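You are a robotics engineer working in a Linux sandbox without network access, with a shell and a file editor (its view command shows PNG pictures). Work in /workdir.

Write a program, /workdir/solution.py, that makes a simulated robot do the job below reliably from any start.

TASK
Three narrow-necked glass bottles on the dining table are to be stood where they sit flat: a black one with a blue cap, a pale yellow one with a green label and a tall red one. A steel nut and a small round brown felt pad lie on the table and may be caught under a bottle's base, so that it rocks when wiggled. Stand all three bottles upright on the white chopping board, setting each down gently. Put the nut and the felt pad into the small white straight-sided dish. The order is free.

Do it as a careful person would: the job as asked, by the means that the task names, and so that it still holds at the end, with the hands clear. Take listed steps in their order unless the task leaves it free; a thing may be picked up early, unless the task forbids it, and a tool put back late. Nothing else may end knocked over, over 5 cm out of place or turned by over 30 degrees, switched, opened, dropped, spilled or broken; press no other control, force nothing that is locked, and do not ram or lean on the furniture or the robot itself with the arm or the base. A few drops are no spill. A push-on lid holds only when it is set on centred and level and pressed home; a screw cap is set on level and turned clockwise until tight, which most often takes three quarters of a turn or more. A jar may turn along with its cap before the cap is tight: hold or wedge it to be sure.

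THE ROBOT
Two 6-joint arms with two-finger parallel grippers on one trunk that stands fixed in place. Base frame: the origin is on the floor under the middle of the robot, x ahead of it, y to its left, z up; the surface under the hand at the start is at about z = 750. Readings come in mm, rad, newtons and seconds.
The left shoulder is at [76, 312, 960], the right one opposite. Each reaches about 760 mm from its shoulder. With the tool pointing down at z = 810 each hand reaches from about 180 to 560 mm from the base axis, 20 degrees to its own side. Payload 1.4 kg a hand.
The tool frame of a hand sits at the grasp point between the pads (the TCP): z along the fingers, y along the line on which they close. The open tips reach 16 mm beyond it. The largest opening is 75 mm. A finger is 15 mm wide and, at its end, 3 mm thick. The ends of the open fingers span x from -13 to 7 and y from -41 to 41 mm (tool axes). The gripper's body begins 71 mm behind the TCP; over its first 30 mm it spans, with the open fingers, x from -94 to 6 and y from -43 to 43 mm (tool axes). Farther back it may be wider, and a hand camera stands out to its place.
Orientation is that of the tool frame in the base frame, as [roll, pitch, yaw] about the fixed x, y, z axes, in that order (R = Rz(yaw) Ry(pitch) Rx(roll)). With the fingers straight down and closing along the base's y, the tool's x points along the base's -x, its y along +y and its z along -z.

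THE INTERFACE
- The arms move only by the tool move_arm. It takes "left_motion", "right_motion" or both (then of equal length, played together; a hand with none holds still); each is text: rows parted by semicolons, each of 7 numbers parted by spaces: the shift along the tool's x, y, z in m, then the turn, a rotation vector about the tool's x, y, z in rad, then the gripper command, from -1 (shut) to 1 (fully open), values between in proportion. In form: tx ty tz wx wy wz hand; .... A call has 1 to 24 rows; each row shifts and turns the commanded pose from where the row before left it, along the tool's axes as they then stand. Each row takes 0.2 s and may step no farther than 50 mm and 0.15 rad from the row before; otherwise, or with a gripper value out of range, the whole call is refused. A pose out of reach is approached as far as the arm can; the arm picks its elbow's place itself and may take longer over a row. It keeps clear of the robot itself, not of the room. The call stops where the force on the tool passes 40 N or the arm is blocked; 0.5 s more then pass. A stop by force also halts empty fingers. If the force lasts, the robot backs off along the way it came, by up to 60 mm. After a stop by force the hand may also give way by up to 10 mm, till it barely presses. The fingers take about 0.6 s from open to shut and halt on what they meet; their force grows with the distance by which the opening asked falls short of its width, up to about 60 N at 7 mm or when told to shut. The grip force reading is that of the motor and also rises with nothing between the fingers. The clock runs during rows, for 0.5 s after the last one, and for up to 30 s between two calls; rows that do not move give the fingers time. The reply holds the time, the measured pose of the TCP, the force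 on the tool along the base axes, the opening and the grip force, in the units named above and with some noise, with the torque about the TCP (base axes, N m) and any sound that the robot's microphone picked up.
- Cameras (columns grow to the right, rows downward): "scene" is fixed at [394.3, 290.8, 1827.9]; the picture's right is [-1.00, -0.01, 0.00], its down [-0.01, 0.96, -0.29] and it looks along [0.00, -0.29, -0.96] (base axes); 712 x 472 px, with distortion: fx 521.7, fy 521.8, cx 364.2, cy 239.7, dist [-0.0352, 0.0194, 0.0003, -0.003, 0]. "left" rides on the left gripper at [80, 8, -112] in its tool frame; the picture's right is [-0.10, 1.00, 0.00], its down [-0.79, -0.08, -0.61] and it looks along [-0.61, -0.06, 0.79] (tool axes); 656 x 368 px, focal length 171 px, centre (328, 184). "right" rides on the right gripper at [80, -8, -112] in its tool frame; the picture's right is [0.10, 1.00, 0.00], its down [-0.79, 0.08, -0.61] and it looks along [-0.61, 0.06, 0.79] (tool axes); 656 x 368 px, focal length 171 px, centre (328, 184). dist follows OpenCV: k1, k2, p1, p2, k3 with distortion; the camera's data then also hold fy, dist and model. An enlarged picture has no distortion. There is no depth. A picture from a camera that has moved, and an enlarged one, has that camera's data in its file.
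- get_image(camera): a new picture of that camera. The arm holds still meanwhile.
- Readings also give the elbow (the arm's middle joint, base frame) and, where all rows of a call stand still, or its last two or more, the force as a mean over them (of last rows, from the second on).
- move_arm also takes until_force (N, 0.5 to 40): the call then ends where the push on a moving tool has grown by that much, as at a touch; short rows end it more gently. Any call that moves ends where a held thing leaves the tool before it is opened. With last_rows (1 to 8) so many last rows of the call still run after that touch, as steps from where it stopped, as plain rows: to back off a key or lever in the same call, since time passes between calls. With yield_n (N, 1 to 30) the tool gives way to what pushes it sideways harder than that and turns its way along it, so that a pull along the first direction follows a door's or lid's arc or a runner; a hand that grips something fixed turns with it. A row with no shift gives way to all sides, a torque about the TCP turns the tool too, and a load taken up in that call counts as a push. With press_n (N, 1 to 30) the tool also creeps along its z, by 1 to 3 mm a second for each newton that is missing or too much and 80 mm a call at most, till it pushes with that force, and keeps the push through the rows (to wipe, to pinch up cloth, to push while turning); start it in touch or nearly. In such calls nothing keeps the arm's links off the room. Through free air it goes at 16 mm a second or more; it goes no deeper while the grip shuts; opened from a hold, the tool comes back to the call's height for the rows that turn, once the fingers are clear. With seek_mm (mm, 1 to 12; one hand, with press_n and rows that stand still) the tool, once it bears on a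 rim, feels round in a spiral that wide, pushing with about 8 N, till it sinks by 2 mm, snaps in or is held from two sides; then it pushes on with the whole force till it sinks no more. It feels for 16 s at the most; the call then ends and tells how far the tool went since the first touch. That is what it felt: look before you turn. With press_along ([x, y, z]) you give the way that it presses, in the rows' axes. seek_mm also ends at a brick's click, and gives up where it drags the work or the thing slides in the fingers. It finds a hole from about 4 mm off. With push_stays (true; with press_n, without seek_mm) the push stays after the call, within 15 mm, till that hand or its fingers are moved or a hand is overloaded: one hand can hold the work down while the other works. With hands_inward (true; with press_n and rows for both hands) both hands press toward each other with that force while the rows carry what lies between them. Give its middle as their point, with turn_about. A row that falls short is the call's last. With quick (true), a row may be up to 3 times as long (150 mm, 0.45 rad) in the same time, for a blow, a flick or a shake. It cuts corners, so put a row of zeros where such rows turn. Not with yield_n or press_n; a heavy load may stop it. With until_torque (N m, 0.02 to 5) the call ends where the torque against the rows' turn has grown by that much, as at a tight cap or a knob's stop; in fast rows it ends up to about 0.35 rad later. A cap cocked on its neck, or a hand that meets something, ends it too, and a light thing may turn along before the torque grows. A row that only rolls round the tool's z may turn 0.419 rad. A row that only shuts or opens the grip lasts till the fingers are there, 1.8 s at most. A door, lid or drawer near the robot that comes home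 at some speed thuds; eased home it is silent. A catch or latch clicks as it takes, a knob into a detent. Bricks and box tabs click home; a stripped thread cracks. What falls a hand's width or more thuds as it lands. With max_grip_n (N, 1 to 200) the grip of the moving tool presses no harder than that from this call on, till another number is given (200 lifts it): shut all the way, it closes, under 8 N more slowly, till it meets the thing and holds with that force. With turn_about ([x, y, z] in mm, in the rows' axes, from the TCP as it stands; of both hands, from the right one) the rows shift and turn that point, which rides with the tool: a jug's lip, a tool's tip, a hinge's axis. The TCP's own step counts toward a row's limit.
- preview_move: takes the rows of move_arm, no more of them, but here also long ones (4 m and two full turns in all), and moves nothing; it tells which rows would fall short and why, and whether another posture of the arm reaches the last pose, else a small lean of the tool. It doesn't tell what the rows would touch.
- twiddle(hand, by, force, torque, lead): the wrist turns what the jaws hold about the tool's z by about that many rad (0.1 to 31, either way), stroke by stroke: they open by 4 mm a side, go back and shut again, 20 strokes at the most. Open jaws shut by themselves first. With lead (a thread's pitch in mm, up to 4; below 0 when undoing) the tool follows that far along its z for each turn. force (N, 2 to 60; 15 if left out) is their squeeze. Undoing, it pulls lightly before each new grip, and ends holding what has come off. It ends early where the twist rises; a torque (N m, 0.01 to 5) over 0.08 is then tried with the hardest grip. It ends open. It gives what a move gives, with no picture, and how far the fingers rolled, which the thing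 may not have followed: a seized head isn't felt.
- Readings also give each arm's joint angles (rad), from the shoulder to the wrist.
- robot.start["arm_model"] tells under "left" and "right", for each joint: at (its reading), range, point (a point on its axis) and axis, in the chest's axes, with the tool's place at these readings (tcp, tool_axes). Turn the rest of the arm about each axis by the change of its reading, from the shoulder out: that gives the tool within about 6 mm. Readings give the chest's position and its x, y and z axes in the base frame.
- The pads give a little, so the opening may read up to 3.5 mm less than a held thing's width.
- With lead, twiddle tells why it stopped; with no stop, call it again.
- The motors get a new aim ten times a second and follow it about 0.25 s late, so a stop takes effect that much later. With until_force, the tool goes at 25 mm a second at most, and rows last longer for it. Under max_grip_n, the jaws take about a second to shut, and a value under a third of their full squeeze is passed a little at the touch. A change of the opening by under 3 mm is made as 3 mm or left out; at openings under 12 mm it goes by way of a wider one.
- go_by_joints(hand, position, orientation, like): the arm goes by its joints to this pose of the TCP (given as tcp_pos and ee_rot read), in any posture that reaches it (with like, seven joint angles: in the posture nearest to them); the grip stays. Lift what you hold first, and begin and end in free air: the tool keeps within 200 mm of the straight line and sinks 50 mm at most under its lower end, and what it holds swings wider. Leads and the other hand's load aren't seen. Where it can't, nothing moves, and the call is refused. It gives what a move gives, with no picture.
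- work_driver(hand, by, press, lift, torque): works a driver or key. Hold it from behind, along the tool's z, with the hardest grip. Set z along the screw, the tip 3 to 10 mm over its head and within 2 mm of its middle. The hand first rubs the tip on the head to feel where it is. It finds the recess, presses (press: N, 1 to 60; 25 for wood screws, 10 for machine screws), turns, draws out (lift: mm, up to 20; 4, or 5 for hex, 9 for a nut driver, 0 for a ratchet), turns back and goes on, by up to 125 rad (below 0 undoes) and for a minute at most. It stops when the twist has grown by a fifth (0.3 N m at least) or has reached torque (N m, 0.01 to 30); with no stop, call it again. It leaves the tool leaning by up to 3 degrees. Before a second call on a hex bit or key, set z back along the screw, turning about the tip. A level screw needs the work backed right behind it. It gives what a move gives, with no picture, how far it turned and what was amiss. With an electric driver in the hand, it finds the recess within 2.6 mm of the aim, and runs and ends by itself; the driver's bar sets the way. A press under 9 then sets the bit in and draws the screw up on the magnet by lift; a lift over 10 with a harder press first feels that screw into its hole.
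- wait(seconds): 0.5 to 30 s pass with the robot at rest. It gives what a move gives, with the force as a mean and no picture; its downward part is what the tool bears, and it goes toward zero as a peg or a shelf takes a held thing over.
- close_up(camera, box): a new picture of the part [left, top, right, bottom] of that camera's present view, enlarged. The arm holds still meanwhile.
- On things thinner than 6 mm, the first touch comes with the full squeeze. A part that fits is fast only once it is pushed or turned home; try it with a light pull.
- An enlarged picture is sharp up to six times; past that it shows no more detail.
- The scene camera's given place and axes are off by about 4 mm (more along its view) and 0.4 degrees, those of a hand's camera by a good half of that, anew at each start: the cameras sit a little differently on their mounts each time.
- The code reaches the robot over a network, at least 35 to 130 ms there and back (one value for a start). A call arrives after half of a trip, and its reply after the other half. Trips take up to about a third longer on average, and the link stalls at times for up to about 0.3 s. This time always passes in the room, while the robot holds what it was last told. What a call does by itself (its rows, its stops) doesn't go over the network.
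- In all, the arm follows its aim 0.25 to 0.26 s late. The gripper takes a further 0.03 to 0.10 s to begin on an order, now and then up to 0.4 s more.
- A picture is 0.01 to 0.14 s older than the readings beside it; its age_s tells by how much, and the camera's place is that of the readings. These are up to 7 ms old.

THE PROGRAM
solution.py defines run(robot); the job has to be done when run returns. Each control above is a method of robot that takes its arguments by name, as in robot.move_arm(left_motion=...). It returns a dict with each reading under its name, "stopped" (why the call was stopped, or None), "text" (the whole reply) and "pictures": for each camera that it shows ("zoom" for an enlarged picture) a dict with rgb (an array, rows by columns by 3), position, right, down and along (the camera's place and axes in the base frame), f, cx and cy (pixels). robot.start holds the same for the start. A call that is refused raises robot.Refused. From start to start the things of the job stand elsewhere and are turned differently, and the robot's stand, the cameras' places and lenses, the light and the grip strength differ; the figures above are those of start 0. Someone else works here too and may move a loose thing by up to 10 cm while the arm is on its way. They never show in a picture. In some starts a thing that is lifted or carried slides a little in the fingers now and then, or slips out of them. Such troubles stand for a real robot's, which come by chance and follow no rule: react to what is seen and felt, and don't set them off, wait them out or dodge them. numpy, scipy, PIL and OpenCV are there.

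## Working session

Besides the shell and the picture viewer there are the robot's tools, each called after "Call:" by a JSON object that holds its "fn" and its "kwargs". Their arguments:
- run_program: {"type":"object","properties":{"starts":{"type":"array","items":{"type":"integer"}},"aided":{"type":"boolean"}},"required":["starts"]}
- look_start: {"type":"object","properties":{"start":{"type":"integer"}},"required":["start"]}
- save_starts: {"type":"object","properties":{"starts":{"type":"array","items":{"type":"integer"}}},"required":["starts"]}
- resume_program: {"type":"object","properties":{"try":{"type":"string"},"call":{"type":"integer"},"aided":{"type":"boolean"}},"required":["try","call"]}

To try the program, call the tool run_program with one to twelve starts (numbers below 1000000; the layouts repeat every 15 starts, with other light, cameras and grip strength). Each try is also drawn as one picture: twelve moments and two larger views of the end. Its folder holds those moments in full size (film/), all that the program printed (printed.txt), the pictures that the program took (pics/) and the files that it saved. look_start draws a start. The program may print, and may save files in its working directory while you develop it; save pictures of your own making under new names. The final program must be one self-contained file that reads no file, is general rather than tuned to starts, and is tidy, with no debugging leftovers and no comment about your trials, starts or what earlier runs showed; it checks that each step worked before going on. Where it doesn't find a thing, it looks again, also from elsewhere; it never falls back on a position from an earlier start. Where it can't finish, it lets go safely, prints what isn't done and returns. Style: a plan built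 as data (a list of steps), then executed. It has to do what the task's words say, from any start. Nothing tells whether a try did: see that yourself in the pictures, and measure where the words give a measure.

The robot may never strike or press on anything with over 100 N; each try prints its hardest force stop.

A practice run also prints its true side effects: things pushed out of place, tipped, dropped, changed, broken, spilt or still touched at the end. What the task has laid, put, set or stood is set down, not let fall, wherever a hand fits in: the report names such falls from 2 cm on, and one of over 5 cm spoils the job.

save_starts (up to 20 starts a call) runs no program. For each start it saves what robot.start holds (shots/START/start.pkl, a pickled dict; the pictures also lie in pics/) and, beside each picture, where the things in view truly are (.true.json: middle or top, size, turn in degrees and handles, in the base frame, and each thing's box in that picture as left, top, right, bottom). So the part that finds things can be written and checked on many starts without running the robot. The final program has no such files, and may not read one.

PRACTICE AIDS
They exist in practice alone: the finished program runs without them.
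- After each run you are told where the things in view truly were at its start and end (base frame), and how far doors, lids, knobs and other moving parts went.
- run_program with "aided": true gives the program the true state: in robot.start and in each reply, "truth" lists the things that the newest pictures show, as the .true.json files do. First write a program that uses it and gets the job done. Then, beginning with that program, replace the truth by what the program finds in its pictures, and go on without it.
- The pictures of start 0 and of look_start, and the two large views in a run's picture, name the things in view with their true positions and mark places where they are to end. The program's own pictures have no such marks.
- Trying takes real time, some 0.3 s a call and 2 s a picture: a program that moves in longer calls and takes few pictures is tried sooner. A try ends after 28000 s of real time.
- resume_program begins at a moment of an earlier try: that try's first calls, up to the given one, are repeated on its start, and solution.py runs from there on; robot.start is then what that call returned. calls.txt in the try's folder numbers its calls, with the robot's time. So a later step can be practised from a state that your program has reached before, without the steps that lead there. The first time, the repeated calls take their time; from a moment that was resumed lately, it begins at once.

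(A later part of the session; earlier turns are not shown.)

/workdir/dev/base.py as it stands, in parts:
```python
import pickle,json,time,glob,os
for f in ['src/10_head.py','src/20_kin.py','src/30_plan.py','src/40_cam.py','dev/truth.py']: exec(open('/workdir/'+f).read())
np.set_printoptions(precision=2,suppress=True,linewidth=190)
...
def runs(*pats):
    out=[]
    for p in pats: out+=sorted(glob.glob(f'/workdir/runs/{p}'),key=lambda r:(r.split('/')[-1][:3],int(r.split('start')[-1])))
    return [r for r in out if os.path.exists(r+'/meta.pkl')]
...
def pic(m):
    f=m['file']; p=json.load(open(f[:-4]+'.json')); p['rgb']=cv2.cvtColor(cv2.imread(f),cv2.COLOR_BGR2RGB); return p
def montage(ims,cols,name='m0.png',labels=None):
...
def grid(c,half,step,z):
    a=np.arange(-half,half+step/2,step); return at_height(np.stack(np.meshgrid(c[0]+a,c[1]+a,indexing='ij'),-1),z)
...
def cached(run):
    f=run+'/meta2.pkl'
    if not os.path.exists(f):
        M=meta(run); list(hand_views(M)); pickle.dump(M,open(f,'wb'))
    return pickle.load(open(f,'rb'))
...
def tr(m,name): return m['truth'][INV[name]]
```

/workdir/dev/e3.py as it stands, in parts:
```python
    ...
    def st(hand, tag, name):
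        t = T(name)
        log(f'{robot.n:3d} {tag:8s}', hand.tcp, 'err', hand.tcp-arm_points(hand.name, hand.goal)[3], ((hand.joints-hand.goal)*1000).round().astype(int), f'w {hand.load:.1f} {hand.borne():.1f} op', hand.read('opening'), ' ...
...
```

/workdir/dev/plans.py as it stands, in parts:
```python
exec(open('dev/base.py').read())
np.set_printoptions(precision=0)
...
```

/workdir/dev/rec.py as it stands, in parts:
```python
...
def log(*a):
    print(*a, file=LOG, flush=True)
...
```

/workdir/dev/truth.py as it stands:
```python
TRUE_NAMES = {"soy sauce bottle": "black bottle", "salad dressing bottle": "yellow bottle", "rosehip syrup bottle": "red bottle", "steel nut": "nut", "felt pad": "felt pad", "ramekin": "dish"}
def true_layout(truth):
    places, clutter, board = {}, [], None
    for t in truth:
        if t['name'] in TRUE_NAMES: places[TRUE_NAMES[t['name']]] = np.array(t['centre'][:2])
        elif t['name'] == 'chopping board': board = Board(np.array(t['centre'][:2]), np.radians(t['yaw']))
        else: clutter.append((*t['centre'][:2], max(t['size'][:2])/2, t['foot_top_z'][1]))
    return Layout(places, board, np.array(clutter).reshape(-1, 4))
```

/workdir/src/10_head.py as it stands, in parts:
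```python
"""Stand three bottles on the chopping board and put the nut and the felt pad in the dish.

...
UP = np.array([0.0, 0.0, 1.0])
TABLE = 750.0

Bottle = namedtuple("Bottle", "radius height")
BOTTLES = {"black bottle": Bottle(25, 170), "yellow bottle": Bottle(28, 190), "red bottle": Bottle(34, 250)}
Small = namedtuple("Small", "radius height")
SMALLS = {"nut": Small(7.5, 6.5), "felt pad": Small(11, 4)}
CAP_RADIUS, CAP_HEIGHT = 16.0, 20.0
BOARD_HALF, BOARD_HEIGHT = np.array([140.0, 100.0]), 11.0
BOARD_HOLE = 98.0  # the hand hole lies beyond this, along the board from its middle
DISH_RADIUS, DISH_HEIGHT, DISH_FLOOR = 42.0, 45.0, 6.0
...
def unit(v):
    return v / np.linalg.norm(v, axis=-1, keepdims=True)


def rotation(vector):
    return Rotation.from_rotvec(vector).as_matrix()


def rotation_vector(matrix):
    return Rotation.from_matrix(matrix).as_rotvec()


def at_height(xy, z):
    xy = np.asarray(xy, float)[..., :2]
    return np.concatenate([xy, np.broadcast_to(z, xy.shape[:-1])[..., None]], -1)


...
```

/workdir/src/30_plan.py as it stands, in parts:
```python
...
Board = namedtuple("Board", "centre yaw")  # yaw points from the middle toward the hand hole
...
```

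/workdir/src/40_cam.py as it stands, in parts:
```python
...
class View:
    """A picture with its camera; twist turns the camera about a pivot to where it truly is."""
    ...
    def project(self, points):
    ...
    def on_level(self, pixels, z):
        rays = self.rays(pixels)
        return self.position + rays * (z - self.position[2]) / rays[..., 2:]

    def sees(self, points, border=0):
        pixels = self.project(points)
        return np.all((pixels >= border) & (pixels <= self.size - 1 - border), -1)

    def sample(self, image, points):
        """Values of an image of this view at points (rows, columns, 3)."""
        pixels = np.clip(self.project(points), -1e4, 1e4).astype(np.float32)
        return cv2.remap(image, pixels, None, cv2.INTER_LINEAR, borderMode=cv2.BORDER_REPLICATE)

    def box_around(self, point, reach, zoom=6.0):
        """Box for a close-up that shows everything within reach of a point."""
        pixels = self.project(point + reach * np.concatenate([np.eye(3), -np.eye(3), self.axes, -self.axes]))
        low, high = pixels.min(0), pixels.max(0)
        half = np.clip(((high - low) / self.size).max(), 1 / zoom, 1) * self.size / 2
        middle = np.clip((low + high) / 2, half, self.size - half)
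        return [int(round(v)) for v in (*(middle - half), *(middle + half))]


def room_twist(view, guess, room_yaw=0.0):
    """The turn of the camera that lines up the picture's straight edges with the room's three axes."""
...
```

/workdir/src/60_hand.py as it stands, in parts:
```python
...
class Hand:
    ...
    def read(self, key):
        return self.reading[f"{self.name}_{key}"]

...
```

View /workdir/m0.png

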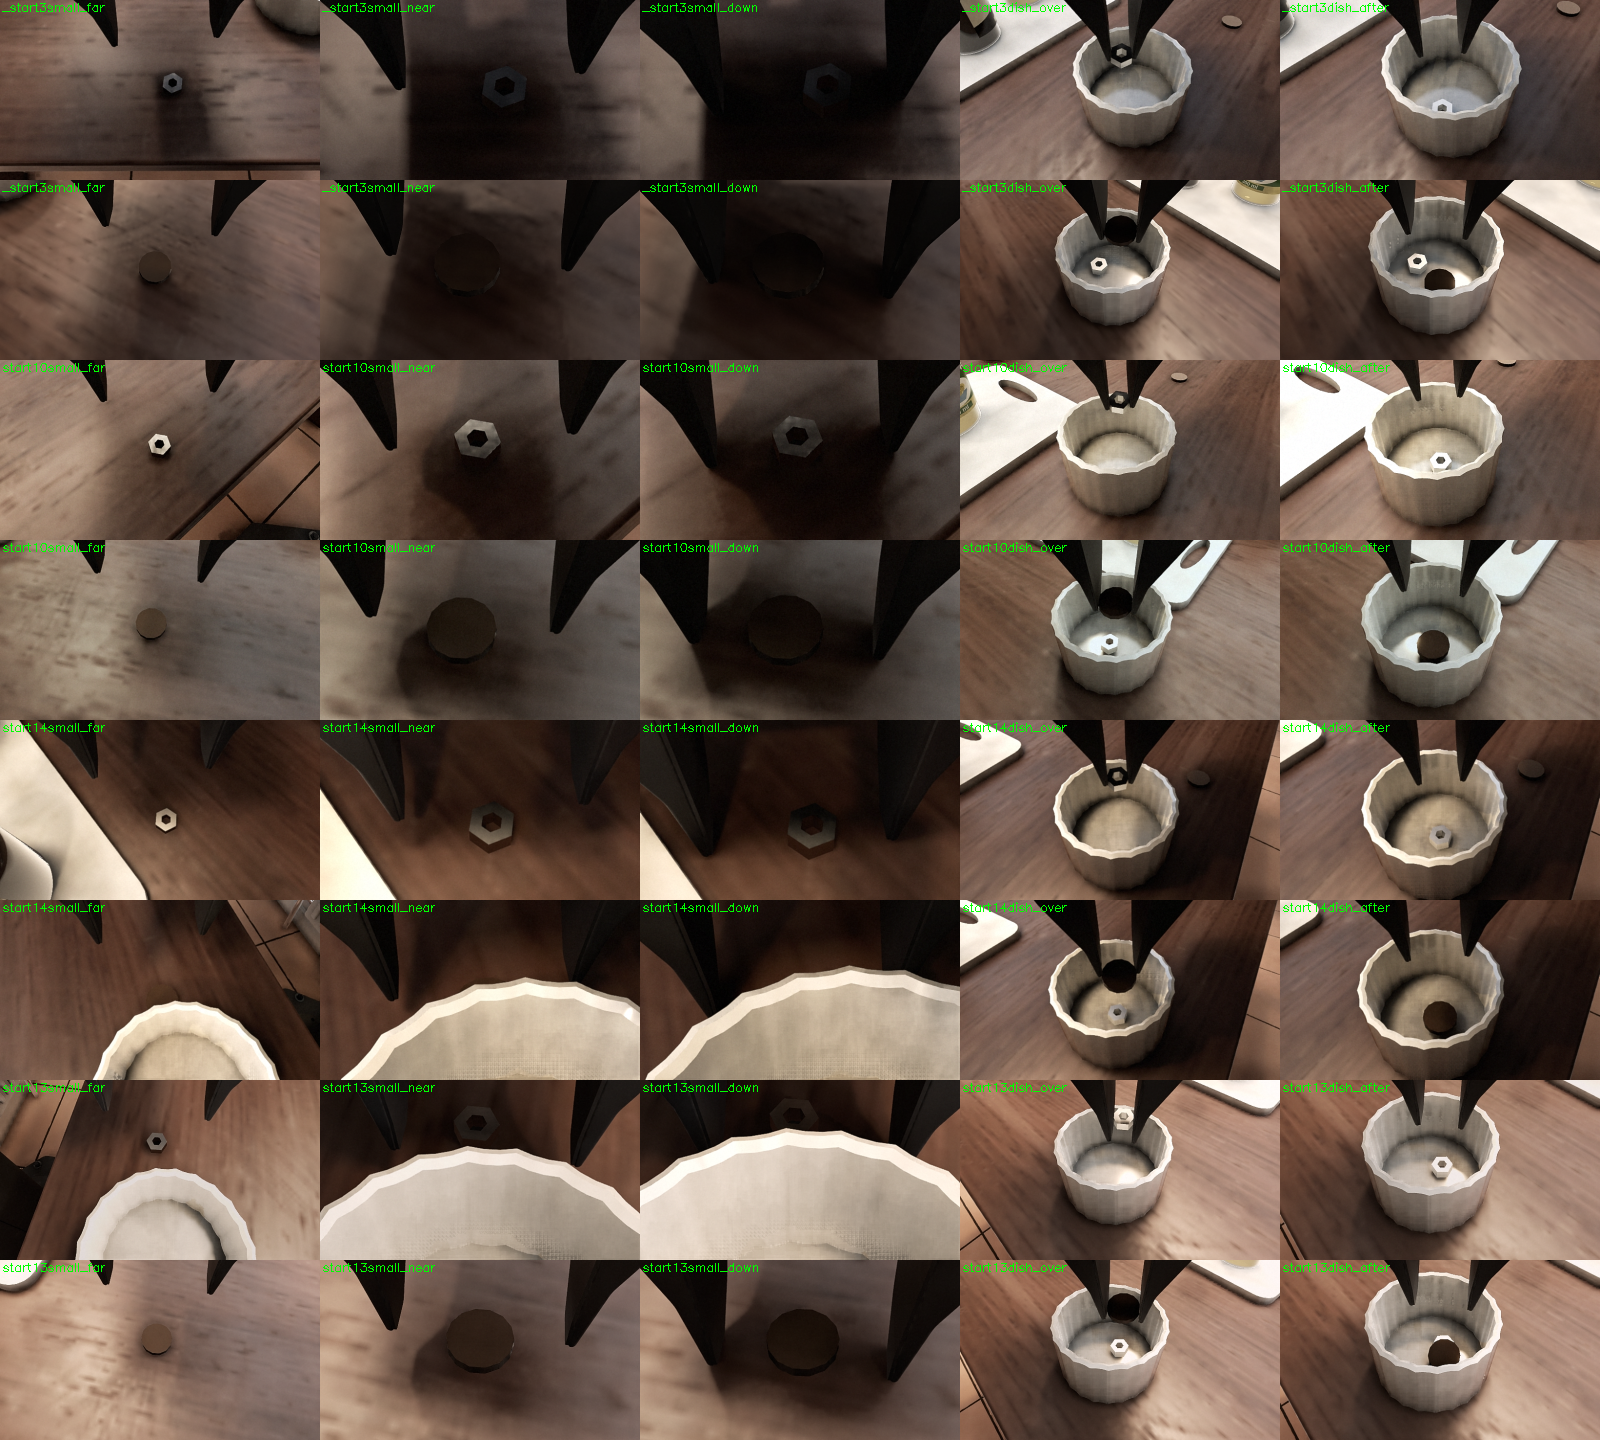

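```bash
cd /workdir && cat > src/45_match.py <<'E'
def edge_field(image, blur, floor):
    """Colour edges as complex numbers: twice the gradient's angle, and a size that levels off at 1."""
    smooth = cv2.GaussianBlur(np.log(image + 12), (0, 0), blur)
    field = ((cv2.Sobel(smooth, -1, 0, 1) + 1j * cv2.Sobel(smooth, -1, 1, 0)) ** 2).sum(-1)
    return field / (abs(field) + floor * np.median(abs(field)) + 1e-6)


def outline_match(field, outline):
    """How well the edges follow a closed outline (complex: row + i column) laid round each pixel."""
    reach = int(abs(outline).max()) + 2
    normals = 1j * (np.roll(outline, 1) - np.roll(outline, -1))
    kernel = np.zeros((2 * reach + 1,) * 2, complex)
    cells = np.rint(outline + reach * (1 + 1j))
    np.add.at(kernel, (cells.real.astype(int), cells.imag.astype(int)), normals**2 / abs(normals) / abs(normals).sum())
    return sum(cv2.filter2D(part(field), -1, part(kernel), borderType=cv2.BORDER_CONSTANT) for part in (np.real, np.imag))


def circle(radius, count=180):
    return radius * np.exp(2j * np.pi * np.arange(count) / count)
E
cat > dev/t.py <<'E'
exec(open('dev/base.py').read()); exec(open('src/45_match.py').read())
E0=[];E1=[]
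for run in runs('006_start2','008*','009*'):
    M=cached(run); first=[m for m in M if m['tag']=='tile' and m['n']<30 and 'file' in m]
    p=pic([m for m in M if m['tag']=='scene'][0]); v0=View(p)
    tw=room_twist(v0,np.eye(3)); out=[]
    for name,rs,z in (('felt pad',[11],754),('nut',[6.8,3.3],756.5)):
        c=np.array(tr(first[0],name)['centre'],float)
        v=min((View(pic(m)) for m in first),key=lambda v:abs(v.project(c)/v.size-.5).max())
        G=grid(c,45,.5,z); F=edge_field(v.sample(v.rgb.astype(np.float32),G),1.2,4)
        S=sum(outline_match(F,circle(r/.5)) for r in rs)/len(rs); i=np.unravel_index(S.argmax(),S.shape); f=G[i]
        g=View(p,tw,v0.position).on_level(v0.project(f),z)
        out+=[(f-c)[:2],(g-c)[:2],round(S.max(),2)]; E0.append((f-c)[:2]);E1.append((g-c)[:2])
    print(run[-7:],np.degrees(rotation_vector(tw)),*[np.round(o,1) if np.ndim(o) else o for o in out])
print(np.std(E0,0),np.std(E1,0),np.mean(E1,0))
E
python3 dev/t.py
```

```text
_start2 [ 0.12 -0.07 -0.54] [3.5 5. ] [2.2 8.8] 0.83 [1.5 4. ] [2.5 8.8] 0.92
_start1 [-0.2  -0.19  0.02] [-1.   1.5] [ 2.6 -3.1] 0.77 [-1.5  2. ] [ 2.3 -1.7] 0.92
_start3 [-0.06  0.15  0.14] [3.5 4.5] [0.8 2.5] 0.91 [4.5 3. ] [1.2 1.1] 0.93
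_start4 [-0.06  0.32 -0.02] [6.5 0.5] [-1.2 -1.3] 0.87 [ 6.  -1.5] [-1.4 -2.8] 0.92
_start5 [-0.09 -0.16 -0.12] [-5.5  0.5] [-0.9 -1.1] 0.81 [-7.   1.5] [-1.2 -0.9] 0.92
_start6 [-0.15 -0.12  0.29] [-8.   4.5] [-3.7 -0.4] 0.97 [-6.5  5. ] [-3.3  0.6] 0.91
_start7 [ 0.16  0.11 -0.11] [ 2.5 -3. ] [-0.8  1.5] 0.88 [ 2. -2.] [-0.9  2.1] 0.93
_start8 [ 0.39  0.46 -0.45] [ 1. -8.] [-11.1   2.1] 0.72 [-3. -8.] [-10.7   2.5] 0.93
_start9 [-0.31 -0.04  0.38] [-1.   6.5] [ 0.8 -1.1] 0.88 [0.  5.5] [ 1.  -1.4] 0.93
start10 [ 0.01  0.14 -0.13] [3. 2.] [0.2 2. ] 0.8 [ 3. -1.] [ 1.1 -0.8] 0.93
start11 [ 0.11 -0.04  0.04] [-0.5 -4. ] [ 0.6 -1.6] 0.71 [-0.5 -3.5] [ 0.5 -1.4] 0.93
start12 [-0.02  0.34 -0.47] [14.5 -6.5] [ 0.8 -6.6] 0.95 [11.5 -5.5] [ 1.3 -4.5] 0.92
start13 [ 0.34 -0.05  0.14] [-1.  -8.5] [ 0.1 -2.3] 0.83 [-0.5 -6. ] [-0.2 -0.1] 0.93
start14 [-0.47 -0.4  -0.42] [-7. 17.] [-2.8  6.2] 0.79 [-8.5 17. ] [-1.8  6.7] 0.91
start15 [-0.08  0.51  0.24] [6. 2.] [-1.8  1.3] 0.62 [8.5 2.5] [-0.1  1.1] 0.93
start16 [ 0.37 -0.19 -0.49] [ 1.  -4.5] [0.8 5.8] 0.71 [-2.  -4.5] [1.  5.7] 0.93
start21 [-0.16  0.09  0.06] [0. 4.] [-2.4  0.3] 0.93 [1. 4.] [-2. -0.] 0.93
[5.18 5.93] [3.  3.5] [-0.78  0.83]
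```

```bash
cd /workdir && cat > dev/t.py <<'E'
exec(open('dev/base.py').read()); exec(open('src/45_match.py').read())
ims=[];lab=[]
R=runs('006_start2','008*','009*')
for name in BOTTLES:
  for run in R:
    M=cached(run); m=[m for m in M if m['tag']=='scene'][0]
    p=pic(m); v0=View(p); v=View(p,room_twist(v0,np.eye(3)),v0.position)
    G=at_height(np.stack(np.meshgrid(np.arange(260,760,4.),np.arange(-450,400,4.),indexing='ij'),-1),750)
    o=v.sample(v.rgb,G)[v.sees(G)].astype(float); b=o.min(1); white=np.median(o[b>np.percentile(b,94)],0); wood=np.median(o,0)
    if name=='red bottle': print(run[-7:],white,wood/white)
    c=at_height(tr(m,name)['centre'],750+BOTTLES[name].height*.5)
    d=unit(c-v.position); r=unit(np.cross(d,UP)); u=np.cross(r,d)
    P=c+np.arange(120,-120,-.9)[:,None,None]*u+np.arange(-50,50,.9)[:,None]*r
    im=np.ascontiguousarray(np.clip(v.sample(v.rgb,P)/white*240,0,255).astype(np.uint8))
    for z in (0,30,60,90,BOTTLES[name].height):
        k=(120-(z-BOTTLES[name].height*.5)*u[2])/.9; cv2.line(im,(0,int(k)),(8,int(k)),(0,255,255),1)
    ims.append(im); lab.append(run[-7:])
montage(ims,len(R),labels=lab)
E
python3 dev/t.py
```

```text
_start2 [233. 227. 214.] [0.39 0.29 0.24]
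_start1 [243. 229. 214.] [0.42 0.31 0.27]
_start3 [237. 229. 221.] [0.45 0.35 0.3 ]
_start4 [223. 222. 218.] [0.45 0.37 0.34]
_start5 [207. 215. 208.] [0.49 0.36 0.29]
_start6 [226. 230. 227.] [0.36 0.26 0.2 ]
_start7 [234. 225. 212.] [0.45 0.36 0.32]
_start8 [241. 237. 228.] [0.41 0.33 0.29]
_start9 [230. 237. 237.] [0.43 0.34 0.3 ]
start10 [255. 249. 220.] [0.53 0.42 0.36]
start11 [246. 230. 216.] [0.44 0.33 0.28]
start12 [221. 214. 208.] [0.34 0.23 0.18]
start13 [229. 226. 218.] [0.5  0.38 0.33]
start14 [234. 232. 221.] [0.44 0.34 0.29]
start15 [255. 253. 241.] [0.49 0.36 0.31]
start16 [241. 242. 237.] [0.41 0.32 0.28]
start21 [243. 219. 194.] [0.51 0.4  0.34]
```

View /workdir/m0.png

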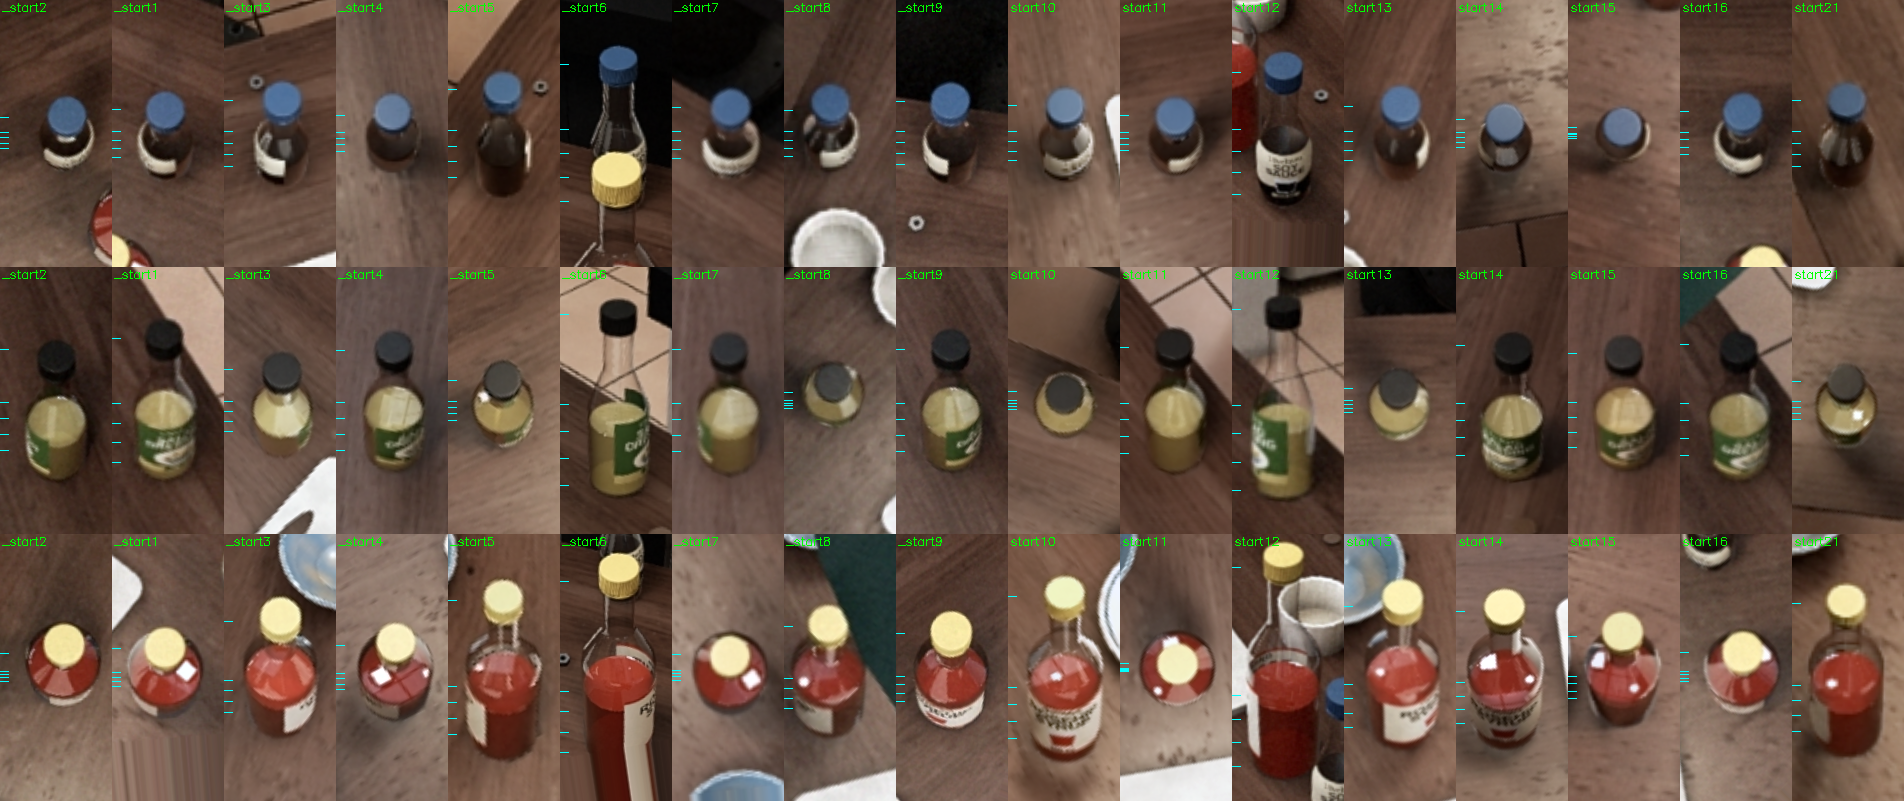

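```bash
cd /workdir && python3 - <<'E'
p='src/10_head.py'; s=open(p).read()
s=s.replace('''Bottle = namedtuple("Bottle", "radius height")
BOTTLES = {"black bottle": Bottle(25, 170), "yellow bottle": Bottle(28, 190), "red bottle": Bottle(34, 250)}
Small = namedtuple("Small", "radius height")
SMALLS = {"nut": Small(7.5, 6.5), "felt pad": Small(11, 4)}
''','''Bottle = namedtuple("Bottle", "radius height fill weight cap_colour liquid_colour")
BOTTLES = {"black bottle": Bottle(25, 170, 65, 3.3, "blue", "black"),
           "yellow bottle": Bottle(28, 190, 75, 3.9, "black", "yellow"),
           "red bottle": Bottle(34, 250, 110, 6.0, "yellow", "red")}
Small = namedtuple("Small", "radius height width")
SMALLS = {"felt pad": Small(11, 4, 22), "nut": Small(7.5, 6.5, 13)}
''')
open(p,'w').write(s)
E
cat > src/45_match.py <<'E'
def ramp(value, zero, one):
    return np.clip((value - zero) / (one - zero), 0, 1)


def level_grid(low, high, step, z):
    rows, columns = (np.arange(a, b + step / 2, step) for a, b in zip(low[:2], high[:2]))
    return at_height(np.stack(np.meshgrid(rows, columns, indexing="ij"), -1), z)


def white_of(rgb):
    """The colour of the brightest pale parts among some pixels."""
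    rgb = rgb.reshape(-1, 3)
    palest = rgb.min(1)
    return np.maximum(np.median(rgb[palest >= np.percentile(palest, 95)], 0), 120) + 4


def colours(rgb, white):
    """For each colour that matters, how much each pixel is of it (0 to 1)."""
    r, g, b = np.moveaxis((rgb + 4) / white, -1, 0).astype(np.float32)
    warm, sunny = np.log(r / g), np.log(g / b)
    return {"white": ramp(g, 0.4, 0.6) * ramp(abs(warm), 0.17, 0.09) * ramp(abs(sunny), 0.35, 0.22),
            "wood": ramp(warm, 0.06, 0.13) * ramp(warm, 0.9, 0.7) * ramp(sunny - warm, 0.35, 0.2) * ramp(g, 0.9, 0.75),
            "blue": ramp(warm + sunny, -0.2, -0.45),
            "black": ramp(g, 0.5, 0.38) * ramp(abs(r - b) / (g + 0.15), 0.3, 0.15),
            "yellow": ramp(sunny - 1.5 * np.maximum(warm, 0), 0.1, 0.25) * ramp(g, 0.05, 0.1),
            "red": ramp(warm - sunny, 0.35, 0.55)}


def edge_field(rgb, blur, floor):
    """Colour edges as complex numbers: twice the gradient's angle, and a size that levels off at 1."""
    smooth = cv2.GaussianBlur(np.log(rgb + 12), (0, 0), blur)
    field = ((cv2.Sobel(smooth, -1, 0, 1) + 1j * cv2.Sobel(smooth, -1, 1, 0)) ** 2).sum(-1)
    return field / (abs(field) + floor * np.percentile(abs(field[field != 0]), 40))


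def correlate(image, kernel):
    return cv2.filter2D(np.ascontiguousarray(image, np.float32), -1, kernel, borderType=cv2.BORDER_CONSTANT)


def outline_match(field, outline):
    """How well the edges follow a closed outline (complex: row + i column) laid round each pixel."""
    reach = int(abs(outline).max()) + 2
    normals = 1j * (np.roll(outline, 1) - np.roll(outline, -1))
    kernel = np.zeros((2 * reach + 1,) * 2, complex)
    cells = np.rint(outline + reach * (1 + 1j))
    np.add.at(kernel, (cells.real.astype(int), cells.imag.astype(int)), normals**2 / abs(normals) / abs(normals).sum())
    return correlate(field.real, kernel.real) + correlate(field.imag, kernel.imag)


def ring_mean(image, inner, outer):
    """The mean over a ring (radii in pixels) round each pixel."""
    distance = np.hypot(*np.mgrid[-int(outer):int(outer) + 1, -int(outer):int(outer) + 1])
    ring = (distance >= inner) & (distance <= outer)
    return correlate(image, ring / ring.sum())


def circle(radius):
    return radius * np.exp(2j * np.pi * np.arange(240) / 240)


Found = namedtuple("Found", "point score")


def best_of(points, score):
    index = np.unravel_index(score.argmax(), score.shape)
    return Found(points[index], float(score[index]))


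E
cat > src/50_find.py <<'E'
# ---------------------------------------------------------------- finding things

WORK_LOW, WORK_HIGH = np.array([220.0, -560.0]), np.array([840.0, 560.0])  # the part of the table within reach


def table_white(view):
    points = level_grid(WORK_LOW + 60, WORK_HIGH - 60, 5, TABLE)
    return white_of(view.sample(points)[view.sees(points)])


def find_board(view, white):
    """A white oblong with wood round it and in its hand hole: (Board, score)."""
    step = 4.0
    points = level_grid(WORK_LOW, WORK_HIGH + 60, step, TABLE + BOARD_HEIGHT / 2)
    colour = colours(view.sample(points), white)
    evidence = (colour["white"] - colour["wood"]) * view.sees(points)
    offsets = level_grid((-200, -200), (200, 200), step, 0)
    found = []
    for yaw in np.radians(np.arange(0, 360, 3)):
        u, v, _ = np.moveaxis(offsets @ rotation(yaw * UP), -1, 0)
        outside = np.maximum(abs(u) - BOARD_HALF[0], abs(v) - BOARD_HALF[1])
        kernel = np.clip(-outside / step, -1, 1) * np.where(abs(outside) < 20, 1, 0.15 * (outside < 0))
        kernel[np.hypot((u - BOARD_HOLE - 14) / 12, v / 38) < 1] = -2
        centre, score = best_of(points, correlate(evidence, kernel / abs(kernel).sum()))
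        found.append(Found(Board(centre[:2], yaw), score))
    return max(found, key=lambda candidate: candidate.score)


def find_bottle(view, white, bottle):
    """The round top of a cap of the right colour, over a liquid of the right colour."""
    step = 1.6
    points = level_grid(WORK_LOW, WORK_HIGH, step, TABLE + BOARD_HEIGHT / 2 + bottle.height)
    rgb, radius = view.sample(points), CAP_RADIUS / step
    cap = colours(rgb, white)[bottle.cap_colour]
    liquid = colours(view.sample(at_height(points, TABLE + bottle.fill)), white)[bottle.liquid_colour]
    score = ring_mean(cap, 0, 0.85 * radius) * (1 + outline_match(edge_field(rgb, 0.8, 4), circle(radius))) / 2
    score -= 0.25 * ring_mean(cap, 1.3 * radius, 1.7 * radius)
    if bottle.liquid_colour != "black":
        score *= 0.4 + 0.6 * ramp(ring_mean(liquid, 0, bottle.radius / step), 0.1, 0.35)
    return best_of(points, score * view.sees(points))


def find_dish(view, white, low, high):
    """A round rim with white inside it and mostly not outside."""
    step = max(0.5, (high - low).max() / 700)
    points = level_grid(low - 60, high + 60, step, TABLE + DISH_HEIGHT)
    rgb, radius = view.sample(points), DISH_RADIUS / step
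    pale = colours(rgb, white)["white"]
    score = outline_match(edge_field(rgb, 1.0, 6), circle(radius)) * ramp(ring_mean(pale, 0.75 * radius, radius), 0.1, 0.5)
    score -= 0.3 * ring_mean(pale, 1.1 * radius, 1.3 * radius)
    return best_of(points, score * view.sees(points))
E
python3 - <<'E'
p='/workdir/src/40_cam.py'; s=open(p).read()
a=s.index("    def sample("); b=s.index("    def box_around")
s=s[:a]+'''    def sample(self, points):
        """The picture's colours at a grid of points (rows, columns, 3)."""
        pixels = np.clip(self.project(points), -1e4, 1e4).astype(np.float32)
        middle = pixels[len(pixels) // 2, pixels.shape[1] // 2 - 1:][:2]
        blur = np.clip(0.4 * np.linalg.norm(middle[0] - middle[1]), 0.1, 2.5)
        return cv2.remap(cv2.GaussianBlur(self.rgb.astype(np.float32), (0, 0), blur), pixels, None, cv2.INTER_LINEAR,
                         borderMode=cv2.BORDER_REPLICATE)

'''+s[b:]
open(p,'w').write(s)
p='/workdir/dev/base.py'; s=open(p).read()
s=s.replace("'src/40_cam.py',","'src/40_cam.py','src/45_match.py','src/50_find.py',")
s+='''
def scene_view(m):
    p=pic(m); v0=View(p); return View(p,room_twist(v0,np.eye(3)),v0.position)
ALL=('006_start2','008*','009*')
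'''
open(p,'w').write(s)
E
cat > dev/t_scene.py <<'E'
exec(open('dev/base.py').read())
import sys
_b=best_of; last={}
def best_of(points,score): last['p'],last['s']=points,score; return _b(points,score)
def false(c,r=30): return last['s'][np.linalg.norm(last['p'][...,:2]-c[:2],axis=-1)>r].max()
for run in runs(*ALL):
    M=cached(run); S=[m for m in M if m['tag']=='scene' and 'file' in m]
    for m in (S[0],S[-1]) if len(S)>1 else S:
        t0=time.time(); v=scene_view(m); w=table_white(v); out=[]
        b=find_board(v,w); t=tr(m,'board'); out.append(f"B {b.score:.2f} {np.linalg.norm(b.point.centre-t['centre'][:2]):3.0f} {(np.degrees(b.point.yaw)-t['yaw']+180)%360-180:4.0f}")
        for n in [*BOTTLES,'dish']:
            f=find_bottle(v,w,BOTTLES[n]) if n in BOTTLES else find_dish(v,w,WORK_LOW,WORK_HIGH); t=tr(m,n); c=np.array(t['centre'])
            p=v.on_level(v.project(f.point),t['foot_top_z'][1])
            out.append(f"{n[:3]} {f.score:.2f}/{false(c):.2f} {np.linalg.norm((p-c)[:2]):3.0f}")
        print(run[-7:],' | '.join(out),round(time.time()-t0,1))
E
python3 dev/t_scene.py
```

```text
_start2 B 0.90   6    0 | bla 0.96/0.50  10 | yel 0.85/0.45  10 | red 0.88/0.36   9 | dis 0.98/0.38   9 1.1
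_start2 B 0.86   6    0 | bla 0.50/0.50 456 | yel 0.59/0.43   6 | red 0.36/0.36 328 | dis 0.97/0.37   8 1.0
_start1 B 0.83   4    0 | bla 0.97/0.01   3 | yel 0.82/0.24   4 | red 0.61/0.36   2 | dis 0.93/0.40   4 1.0
_start3 B 0.89   2    0 | bla 0.97/0.35   2 | yel 0.87/0.25   6 | red 0.67/0.28   5 | dis 0.95/0.35   4 0.9
_start3 B 0.83   2    0 | bla 0.52/0.34   3 | yel 0.24/0.24 518 | red 0.43/0.28   2 | dis 0.95/0.36   4 1.0
_start4 B 0.93   6    0 | bla 0.66/0.28   3 | yel 0.69/0.29   1 | red 0.37/0.37 558 | dis 0.97/0.39   2 1.0
_start4 B 0.88   3    0 | bla 0.29/0.29 642 | yel 0.65/0.28   5 | red 0.37/0.37 326 | dis 0.97/0.40   3 1.0
_start5 B 0.87   2    0 | bla 0.95/0.32   2 | yel 0.89/0.22   3 | red 0.70/0.26   4 | dis 0.92/0.43   2 0.9
_start5 B 0.73   2    0 | bla 0.60/0.29   7 | yel 0.48/0.23   3 | red 0.30/0.24   9 | dis 0.92/0.44   1 0.9
_start6 B 0.80   8    0 | bla 0.91/0.42   5 | yel 0.85/0.70   2 | red 0.90/0.36   3 | dis 0.90/0.54   4 0.9
_start7 B 0.82   2    1 | bla 0.97/0.40   1 | yel 0.77/0.26   2 | red 0.40/0.36   2 | dis 0.98/0.41   2 0.9
_start7 B 0.77   2    1 | bla 0.38/0.38 459 | yel 0.74/0.27   6 | red 0.36/0.36 300 | dis 0.98/0.42   3 0.9
_start8 B 0.64  11    1 | bla 0.95/0.49  10 | yel 0.53/0.31   9 | red 0.58/0.15  11 | dis 0.97/0.28  11 1.0
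_start8 B 0.61   7 -179 | bla 0.50/0.50 256 | yel 0.27/0.27 282 | red 0.31/0.15   5 | dis 0.98/0.27   5 1.0
_start9 B 0.79   0    0 | bla 0.96/0.03   1 | yel 0.81/0.34   3 | red 0.91/0.37   3 | dis 0.96/0.32   2 1.0
_start9 B 0.72   0    0 | bla 0.06/0.01   2 | yel 0.57/0.31   3 | red 0.37/0.37 367 | dis 0.97/0.33   3 0.9
start10 B 0.91   2    0 | bla 0.61/0.22   1 | yel 0.71/0.23   3 | red 0.75/0.25   4 | dis 0.94/0.42   1 0.9
start10 B 0.77   2    0 | bla 0.23/0.23 343 | yel 0.24/0.24 251 | red 0.38/0.25   2 | dis 0.94/0.42   1 0.9
start11 B 0.84   3    2 | bla 0.96/0.25   2 | yel 0.85/0.26   5 | red 0.36/0.36 571 | dis 0.97/0.38   1 0.9
start11 B 0.77   3    1 | bla 0.27/0.27 386 | yel 0.27/0.27 385 | red 0.36/0.36 397 | dis 0.97/0.37   1 0.9
start12 B 0.83  12    0 | bla 0.92/0.26   5 | yel 0.75/0.75  27 | red 0.93/0.42   5 | dis 0.81/0.52   7 0.9
start13 B 0.87   6   -1 | bla 0.98/0.30   0 | yel 0.79/0.25   2 | red 0.69/0.20   3 | dis 0.98/0.48   0 0.9
start13 B 0.77   3   -1 | bla 0.30/0.30 334 | yel 0.24/0.24 320 | red 0.50/0.16   4 | dis 0.98/0.47   2 0.9
start14 B 0.94   6    0 | bla 0.35/0.34   9 | yel 0.87/0.33   7 | red 0.50/0.36   7 | dis 0.97/0.41   6 0.9
start14 B 0.82   6    0 | bla 0.32/0.32 323 | yel 0.86/0.27   5 | red 0.52/0.36   7 | dis 0.97/0.42   6 0.9
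start15 B 0.93   2    2 | bla 0.45/0.24   2 | yel 0.83/0.22   7 | red 0.70/0.36   1 | dis 0.98/0.44   2 0.9
start15 B 0.80   2   -1 | bla 0.27/0.27 279 | yel 0.22/0.22 298 | red 0.36/0.36 350 | dis 0.98/0.43   1 1.0
start16 B 0.81   7    0 | bla 0.97/0.42   7 | yel 0.81/0.41   8 | red 0.53/0.33   5 | dis 0.94/0.40   6 0.9
start16 B 0.78   4    0 | bla 0.42/0.42 492 | yel 0.30/0.30 282 | red 0.33/0.33 373 | dis 0.93/0.41   2 0.9
start21 B 0.95   1    0 | bla 0.81/0.24   2 | yel 0.80/0.25   3 | red 0.65/0.28   3 | dis 0.96/0.38   1 0.9
start21 B 0.82   3    0 | bla 0.25/0.25 425 | yel 0.24/0.24 236 | red 0.50/0.29   6 | dis 0.97/0.37   2 0.9
```

```bash
cd /workdir && cat > dev/t.py <<'E'
exec(open('dev/base.py').read())
ims=[];lab=[]
R=runs(*ALL); st={n:[] for n in BOTTLES}
for run in R:
    M=cached(run); S=[m for m in M if m['tag']=='scene' and 'file' in m]
    for m in (S[0],S[-1]) if len(S)>1 else S:
        v=scene_view(m); w=table_white(v)
        for n in BOTTLES:
            t=tr(m,n); c=np.array(t['centre']); G=level_grid(c-40,c+40,1,t['foot_top_z'][1]); rgb=v.sample(G)
            s=outline_match(edge_field(rgb,1.3,4),circle(16))*(np.linalg.norm((G-c)[...,:2],axis=-1)<14); f=best_of(G,s)
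            col=(np.median(rgb[np.linalg.norm(G-f.point,axis=-1)<12],0)+4)/w
            st[n].append((col[1],np.log(col[0]/col[1]),np.log(col[1]/col[2]),f.score))
    if len(S)>1:
        c=at_height(tr(m,'board')['centre'],850); u=v.project(c).astype(int); ims.append(cv2.resize(cv2.getRectSubPix(v.rgb,(160,160),(float(u[0]),float(u[1]))),(320,320),interpolation=cv2.INTER_CUBIC)); lab.append(run[-7:])
for n in BOTTLES:
    a=np.array(st[n]); print(n); print(a[np.argsort(a[:,0])][::2].T)
montage(ims,5,labels=lab)
E
python3 dev/t.py
```

```text
black bottle
[[ 0.4   0.41  0.43  0.44  0.45  0.49  0.5   0.51  0.57  0.62  0.66  0.67  0.68  0.71  0.77  0.83]
 [-0.38 -0.31 -0.22 -0.32 -0.36 -0.33 -0.27 -0.13 -0.19 -0.16 -0.07 -0.1  -0.09 -0.09 -0.06 -0.04]
 [-0.32 -0.3  -0.22 -0.31 -0.33 -0.31 -0.26 -0.16 -0.18 -0.18 -0.09 -0.13 -0.11 -0.12 -0.07 -0.06]
 [ 0.97  0.92  0.88  0.89  0.87  0.91  0.93  0.69  0.87  0.89  0.63  0.76  0.8   0.89  0.82  0.86]]
yellow bottle
[[0.11 0.13 0.13 0.15 0.21 0.24 0.25 0.29 0.31 0.35 0.38 0.44 0.53 0.54 0.59 0.67]
 [0.05 0.05 0.06 0.06 0.07 0.04 0.01 0.07 0.05 0.02 0.02 0.08 0.08 0.05 0.07 0.07]
 [0.03 0.02 0.07 0.04 0.02 0.06 0.01 0.11 0.09 0.01 0.02 0.13 0.13 0.09 0.11 0.1 ]
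 [0.73 0.79 0.65 0.78 0.79 0.89 0.77 0.7  0.8  0.82 0.85 0.83 0.88 0.68 0.93 0.92]]
red bottle
[[ 0.96  0.96  0.98  0.98  0.99  0.99  1.    1.    1.01  1.02  1.02  1.02  1.03  1.04  1.06  1.07]
 [ 0.07  0.06  0.01  0.06  0.05  0.05 -0.    0.04  0.04  0.04  0.04 -0.02  0.03  0.    0.   -0.03]
 [ 0.4   0.34  0.23  0.28  0.27  0.28  0.14  0.21  0.27  0.21  0.22  0.22  0.23  0.18  0.14  0.09]
 [ 0.89  0.96  0.95  0.93  0.94  0.84  0.97  0.93  0.9   0.82  0.76  0.97  0.93  0.77  0.68  0.67]]
```

View /workdir/m0.png

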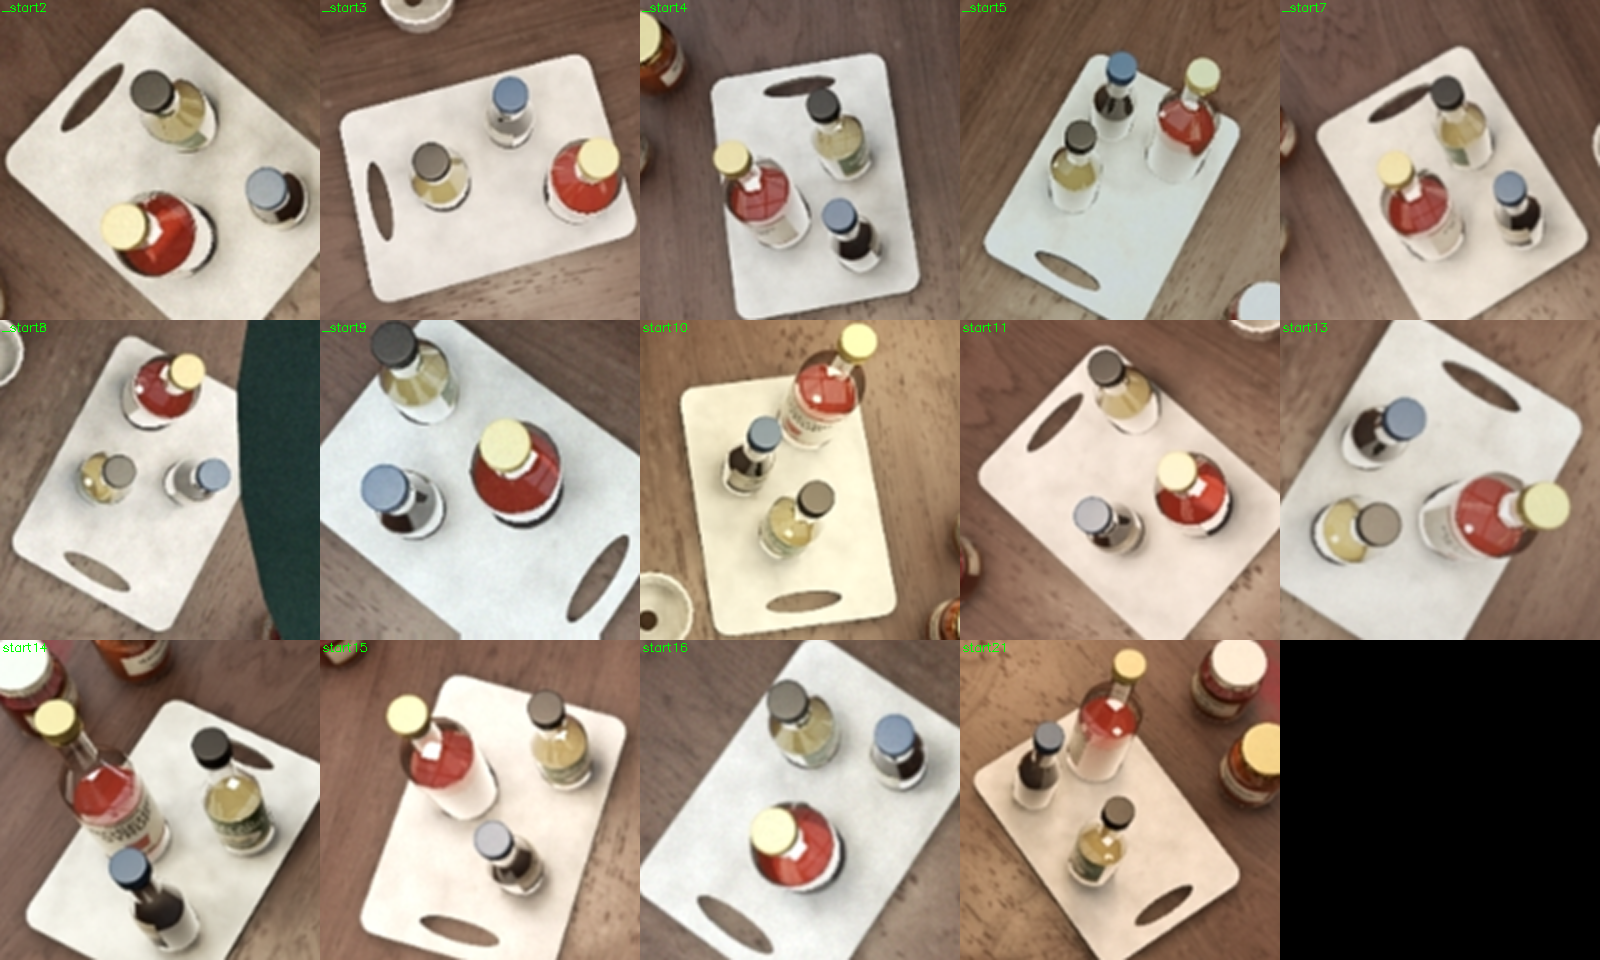

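```bash
cd /workdir && python3 - <<'E'
p='src/45_match.py'; s=open(p).read()
a=s.index('    return {"white"'); b=s.index("def edge_field")
s=s[:a]+'''    neutral = ramp(abs(warm), 0.18, 0.1) * ramp(abs(sunny), 0.33, 0.2)
    return {"white": neutral * ramp(g, 0.4, 0.6),
            "wood": ramp(warm, 0.06, 0.13) * ramp(warm, 0.9, 0.7) * ramp(sunny - warm, 0.35, 0.2) * ramp(g, 0.9, 0.75),
            "blue": ramp(warm + sunny, -0.01, -0.1) * ramp(sunny, 0.03, -0.02),
            "black": neutral * ramp(g, 0.85, 0.72) * ramp(warm + sunny, -0.15, -0.05),
            "yellow": ramp(sunny - 1.3 * np.maximum(warm, 0), 0.02, 0.1) * ramp(sunny, 0.04, 0.1) * ramp(g, 0.08, 0.15),
            "red": ramp(warm - sunny, 0.2, 0.4)}


'''+s[b:]
open(p,'w').write(s)
p='src/50_find.py'; s=open(p).read()
a=s.index('    rgb, radius = view.sample(points), CAP_RADIUS'); b=s.index("def find_dish")
s=s[:a]+'''    rgb, radius = view.sample(points), CAP_RADIUS / step
    edges = edge_field(rgb, 0.6, 6)
    score = outline_match(edges, circle(radius)) - 0.3 * ring_mean(abs(edges), 0, 0.6 * radius)
    score *= ramp(ring_mean(colours(rgb, white)[bottle.cap_colour], 0, 0.8 * radius), 0.2, 0.8)
    if bottle.liquid_colour != "black":
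        liquid = colours(view.sample(at_height(points, TABLE + bottle.fill)), white)[bottle.liquid_colour]
        score *= 0.5 + 0.5 * ramp(ring_mean(liquid, 0, bottle.radius / step), 0.1, 0.35)
    return best_of(points, score * view.sees(points))


'''+s[b:]
open(p,'w').write(s)
E
sed -i 's/round(time.time()-t0,1))/"")/' dev/t_scene.py; python3 dev/t_scene.py | cut -d'|' -f2-4
```

```text
 bla 0.90/0.01  10 | yel 0.71/0.10  10 | red 0.96/0.37   9 
 bla 0.72/0.02   6 | yel 0.81/0.14   6 | red 0.54/0.37   7 
 bla 0.91/0.01   3 | yel 0.66/0.26   2 | red 0.94/0.37   3 
 bla 0.93/0.26   2 | yel 0.74/0.17   6 | red 0.95/0.35   1 
 bla 0.82/0.29   4 | yel 0.85/0.16   5 | red 0.77/0.35   2 
 bla 0.88/0.78   3 | yel 0.46/0.34   1 | red 0.91/0.35   3 
 bla 0.76/0.20   1 | yel 0.75/0.27   4 | red 0.70/0.36   2 
 bla 0.94/0.31   2 | yel 0.73/0.19   3 | red 0.96/0.18   2 
 bla 0.71/0.32   2 | yel 0.80/0.20   1 | red 0.97/0.18   2 
 bla 0.96/0.10   5 | yel 0.78/0.27   2 | red 0.91/0.33   3 
 bla 0.93/0.72   1 | yel 0.59/0.45   1 | red 0.96/0.34   2 
 bla 0.78/0.17   2 | yel 0.76/0.14   6 | red 0.58/0.34   2 
 bla 0.87/0.32  10 | yel 0.59/0.12   9 | red 0.94/0.16  11 
 bla 0.73/0.33   6 | yel 0.87/0.17   6 | red 0.81/0.17   6 
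 bla 0.91/0.51   1 | yel 0.65/0.33   3 | red 0.94/0.37   2 
 bla 0.81/0.43   1 | yel 0.72/0.28   3 | red 0.67/0.35   2 
 bla 0.87/0.27   1 | yel 0.85/0.15   5 | red 0.97/0.34   4 
 bla 0.73/0.28   4 | yel 0.87/0.16   3 | red 0.96/0.34   1 
 bla 0.94/0.26   2 | yel 0.73/0.24   1 | red 0.79/0.38   0 
 bla 0.77/0.29   1 | yel 0.80/0.24   1 | red 0.61/0.37   1 
 bla 0.92/0.07   5 | yel 0.58/0.38   7 | red 0.96/0.32   5 
 bla 0.94/0.28   0 | yel 0.62/0.17   4 | red 0.92/0.17   3 
 bla 0.80/0.27   0 | yel 0.87/0.16   2 | red 0.83/0.17   4 
 bla 0.79/0.45   6 | yel 0.79/0.25   7 | red 0.98/0.33   6 
 bla 0.78/0.44   9 | yel 0.82/0.25   5 | red 0.95/0.32   7 
 bla 0.90/0.24   2 | yel 0.76/0.18   1 | red 0.96/0.33   1 
 bla 0.52/0.30   5 | yel 0.68/0.22   7 | red 0.98/0.33   2 
 bla 0.91/0.17   7 | yel 0.62/0.14   8 | red 0.83/0.24   5 
 bla 0.73/0.17   1 | yel 0.64/0.17   4 | red 0.57/0.22   4 
 bla 0.86/0.27   1 | yel 0.61/0.27   4 | red 0.96/0.36   3 
 bla 0.68/0.28   4 | yel 0.80/0.28   2 | red 0.96/0.35   3 
```

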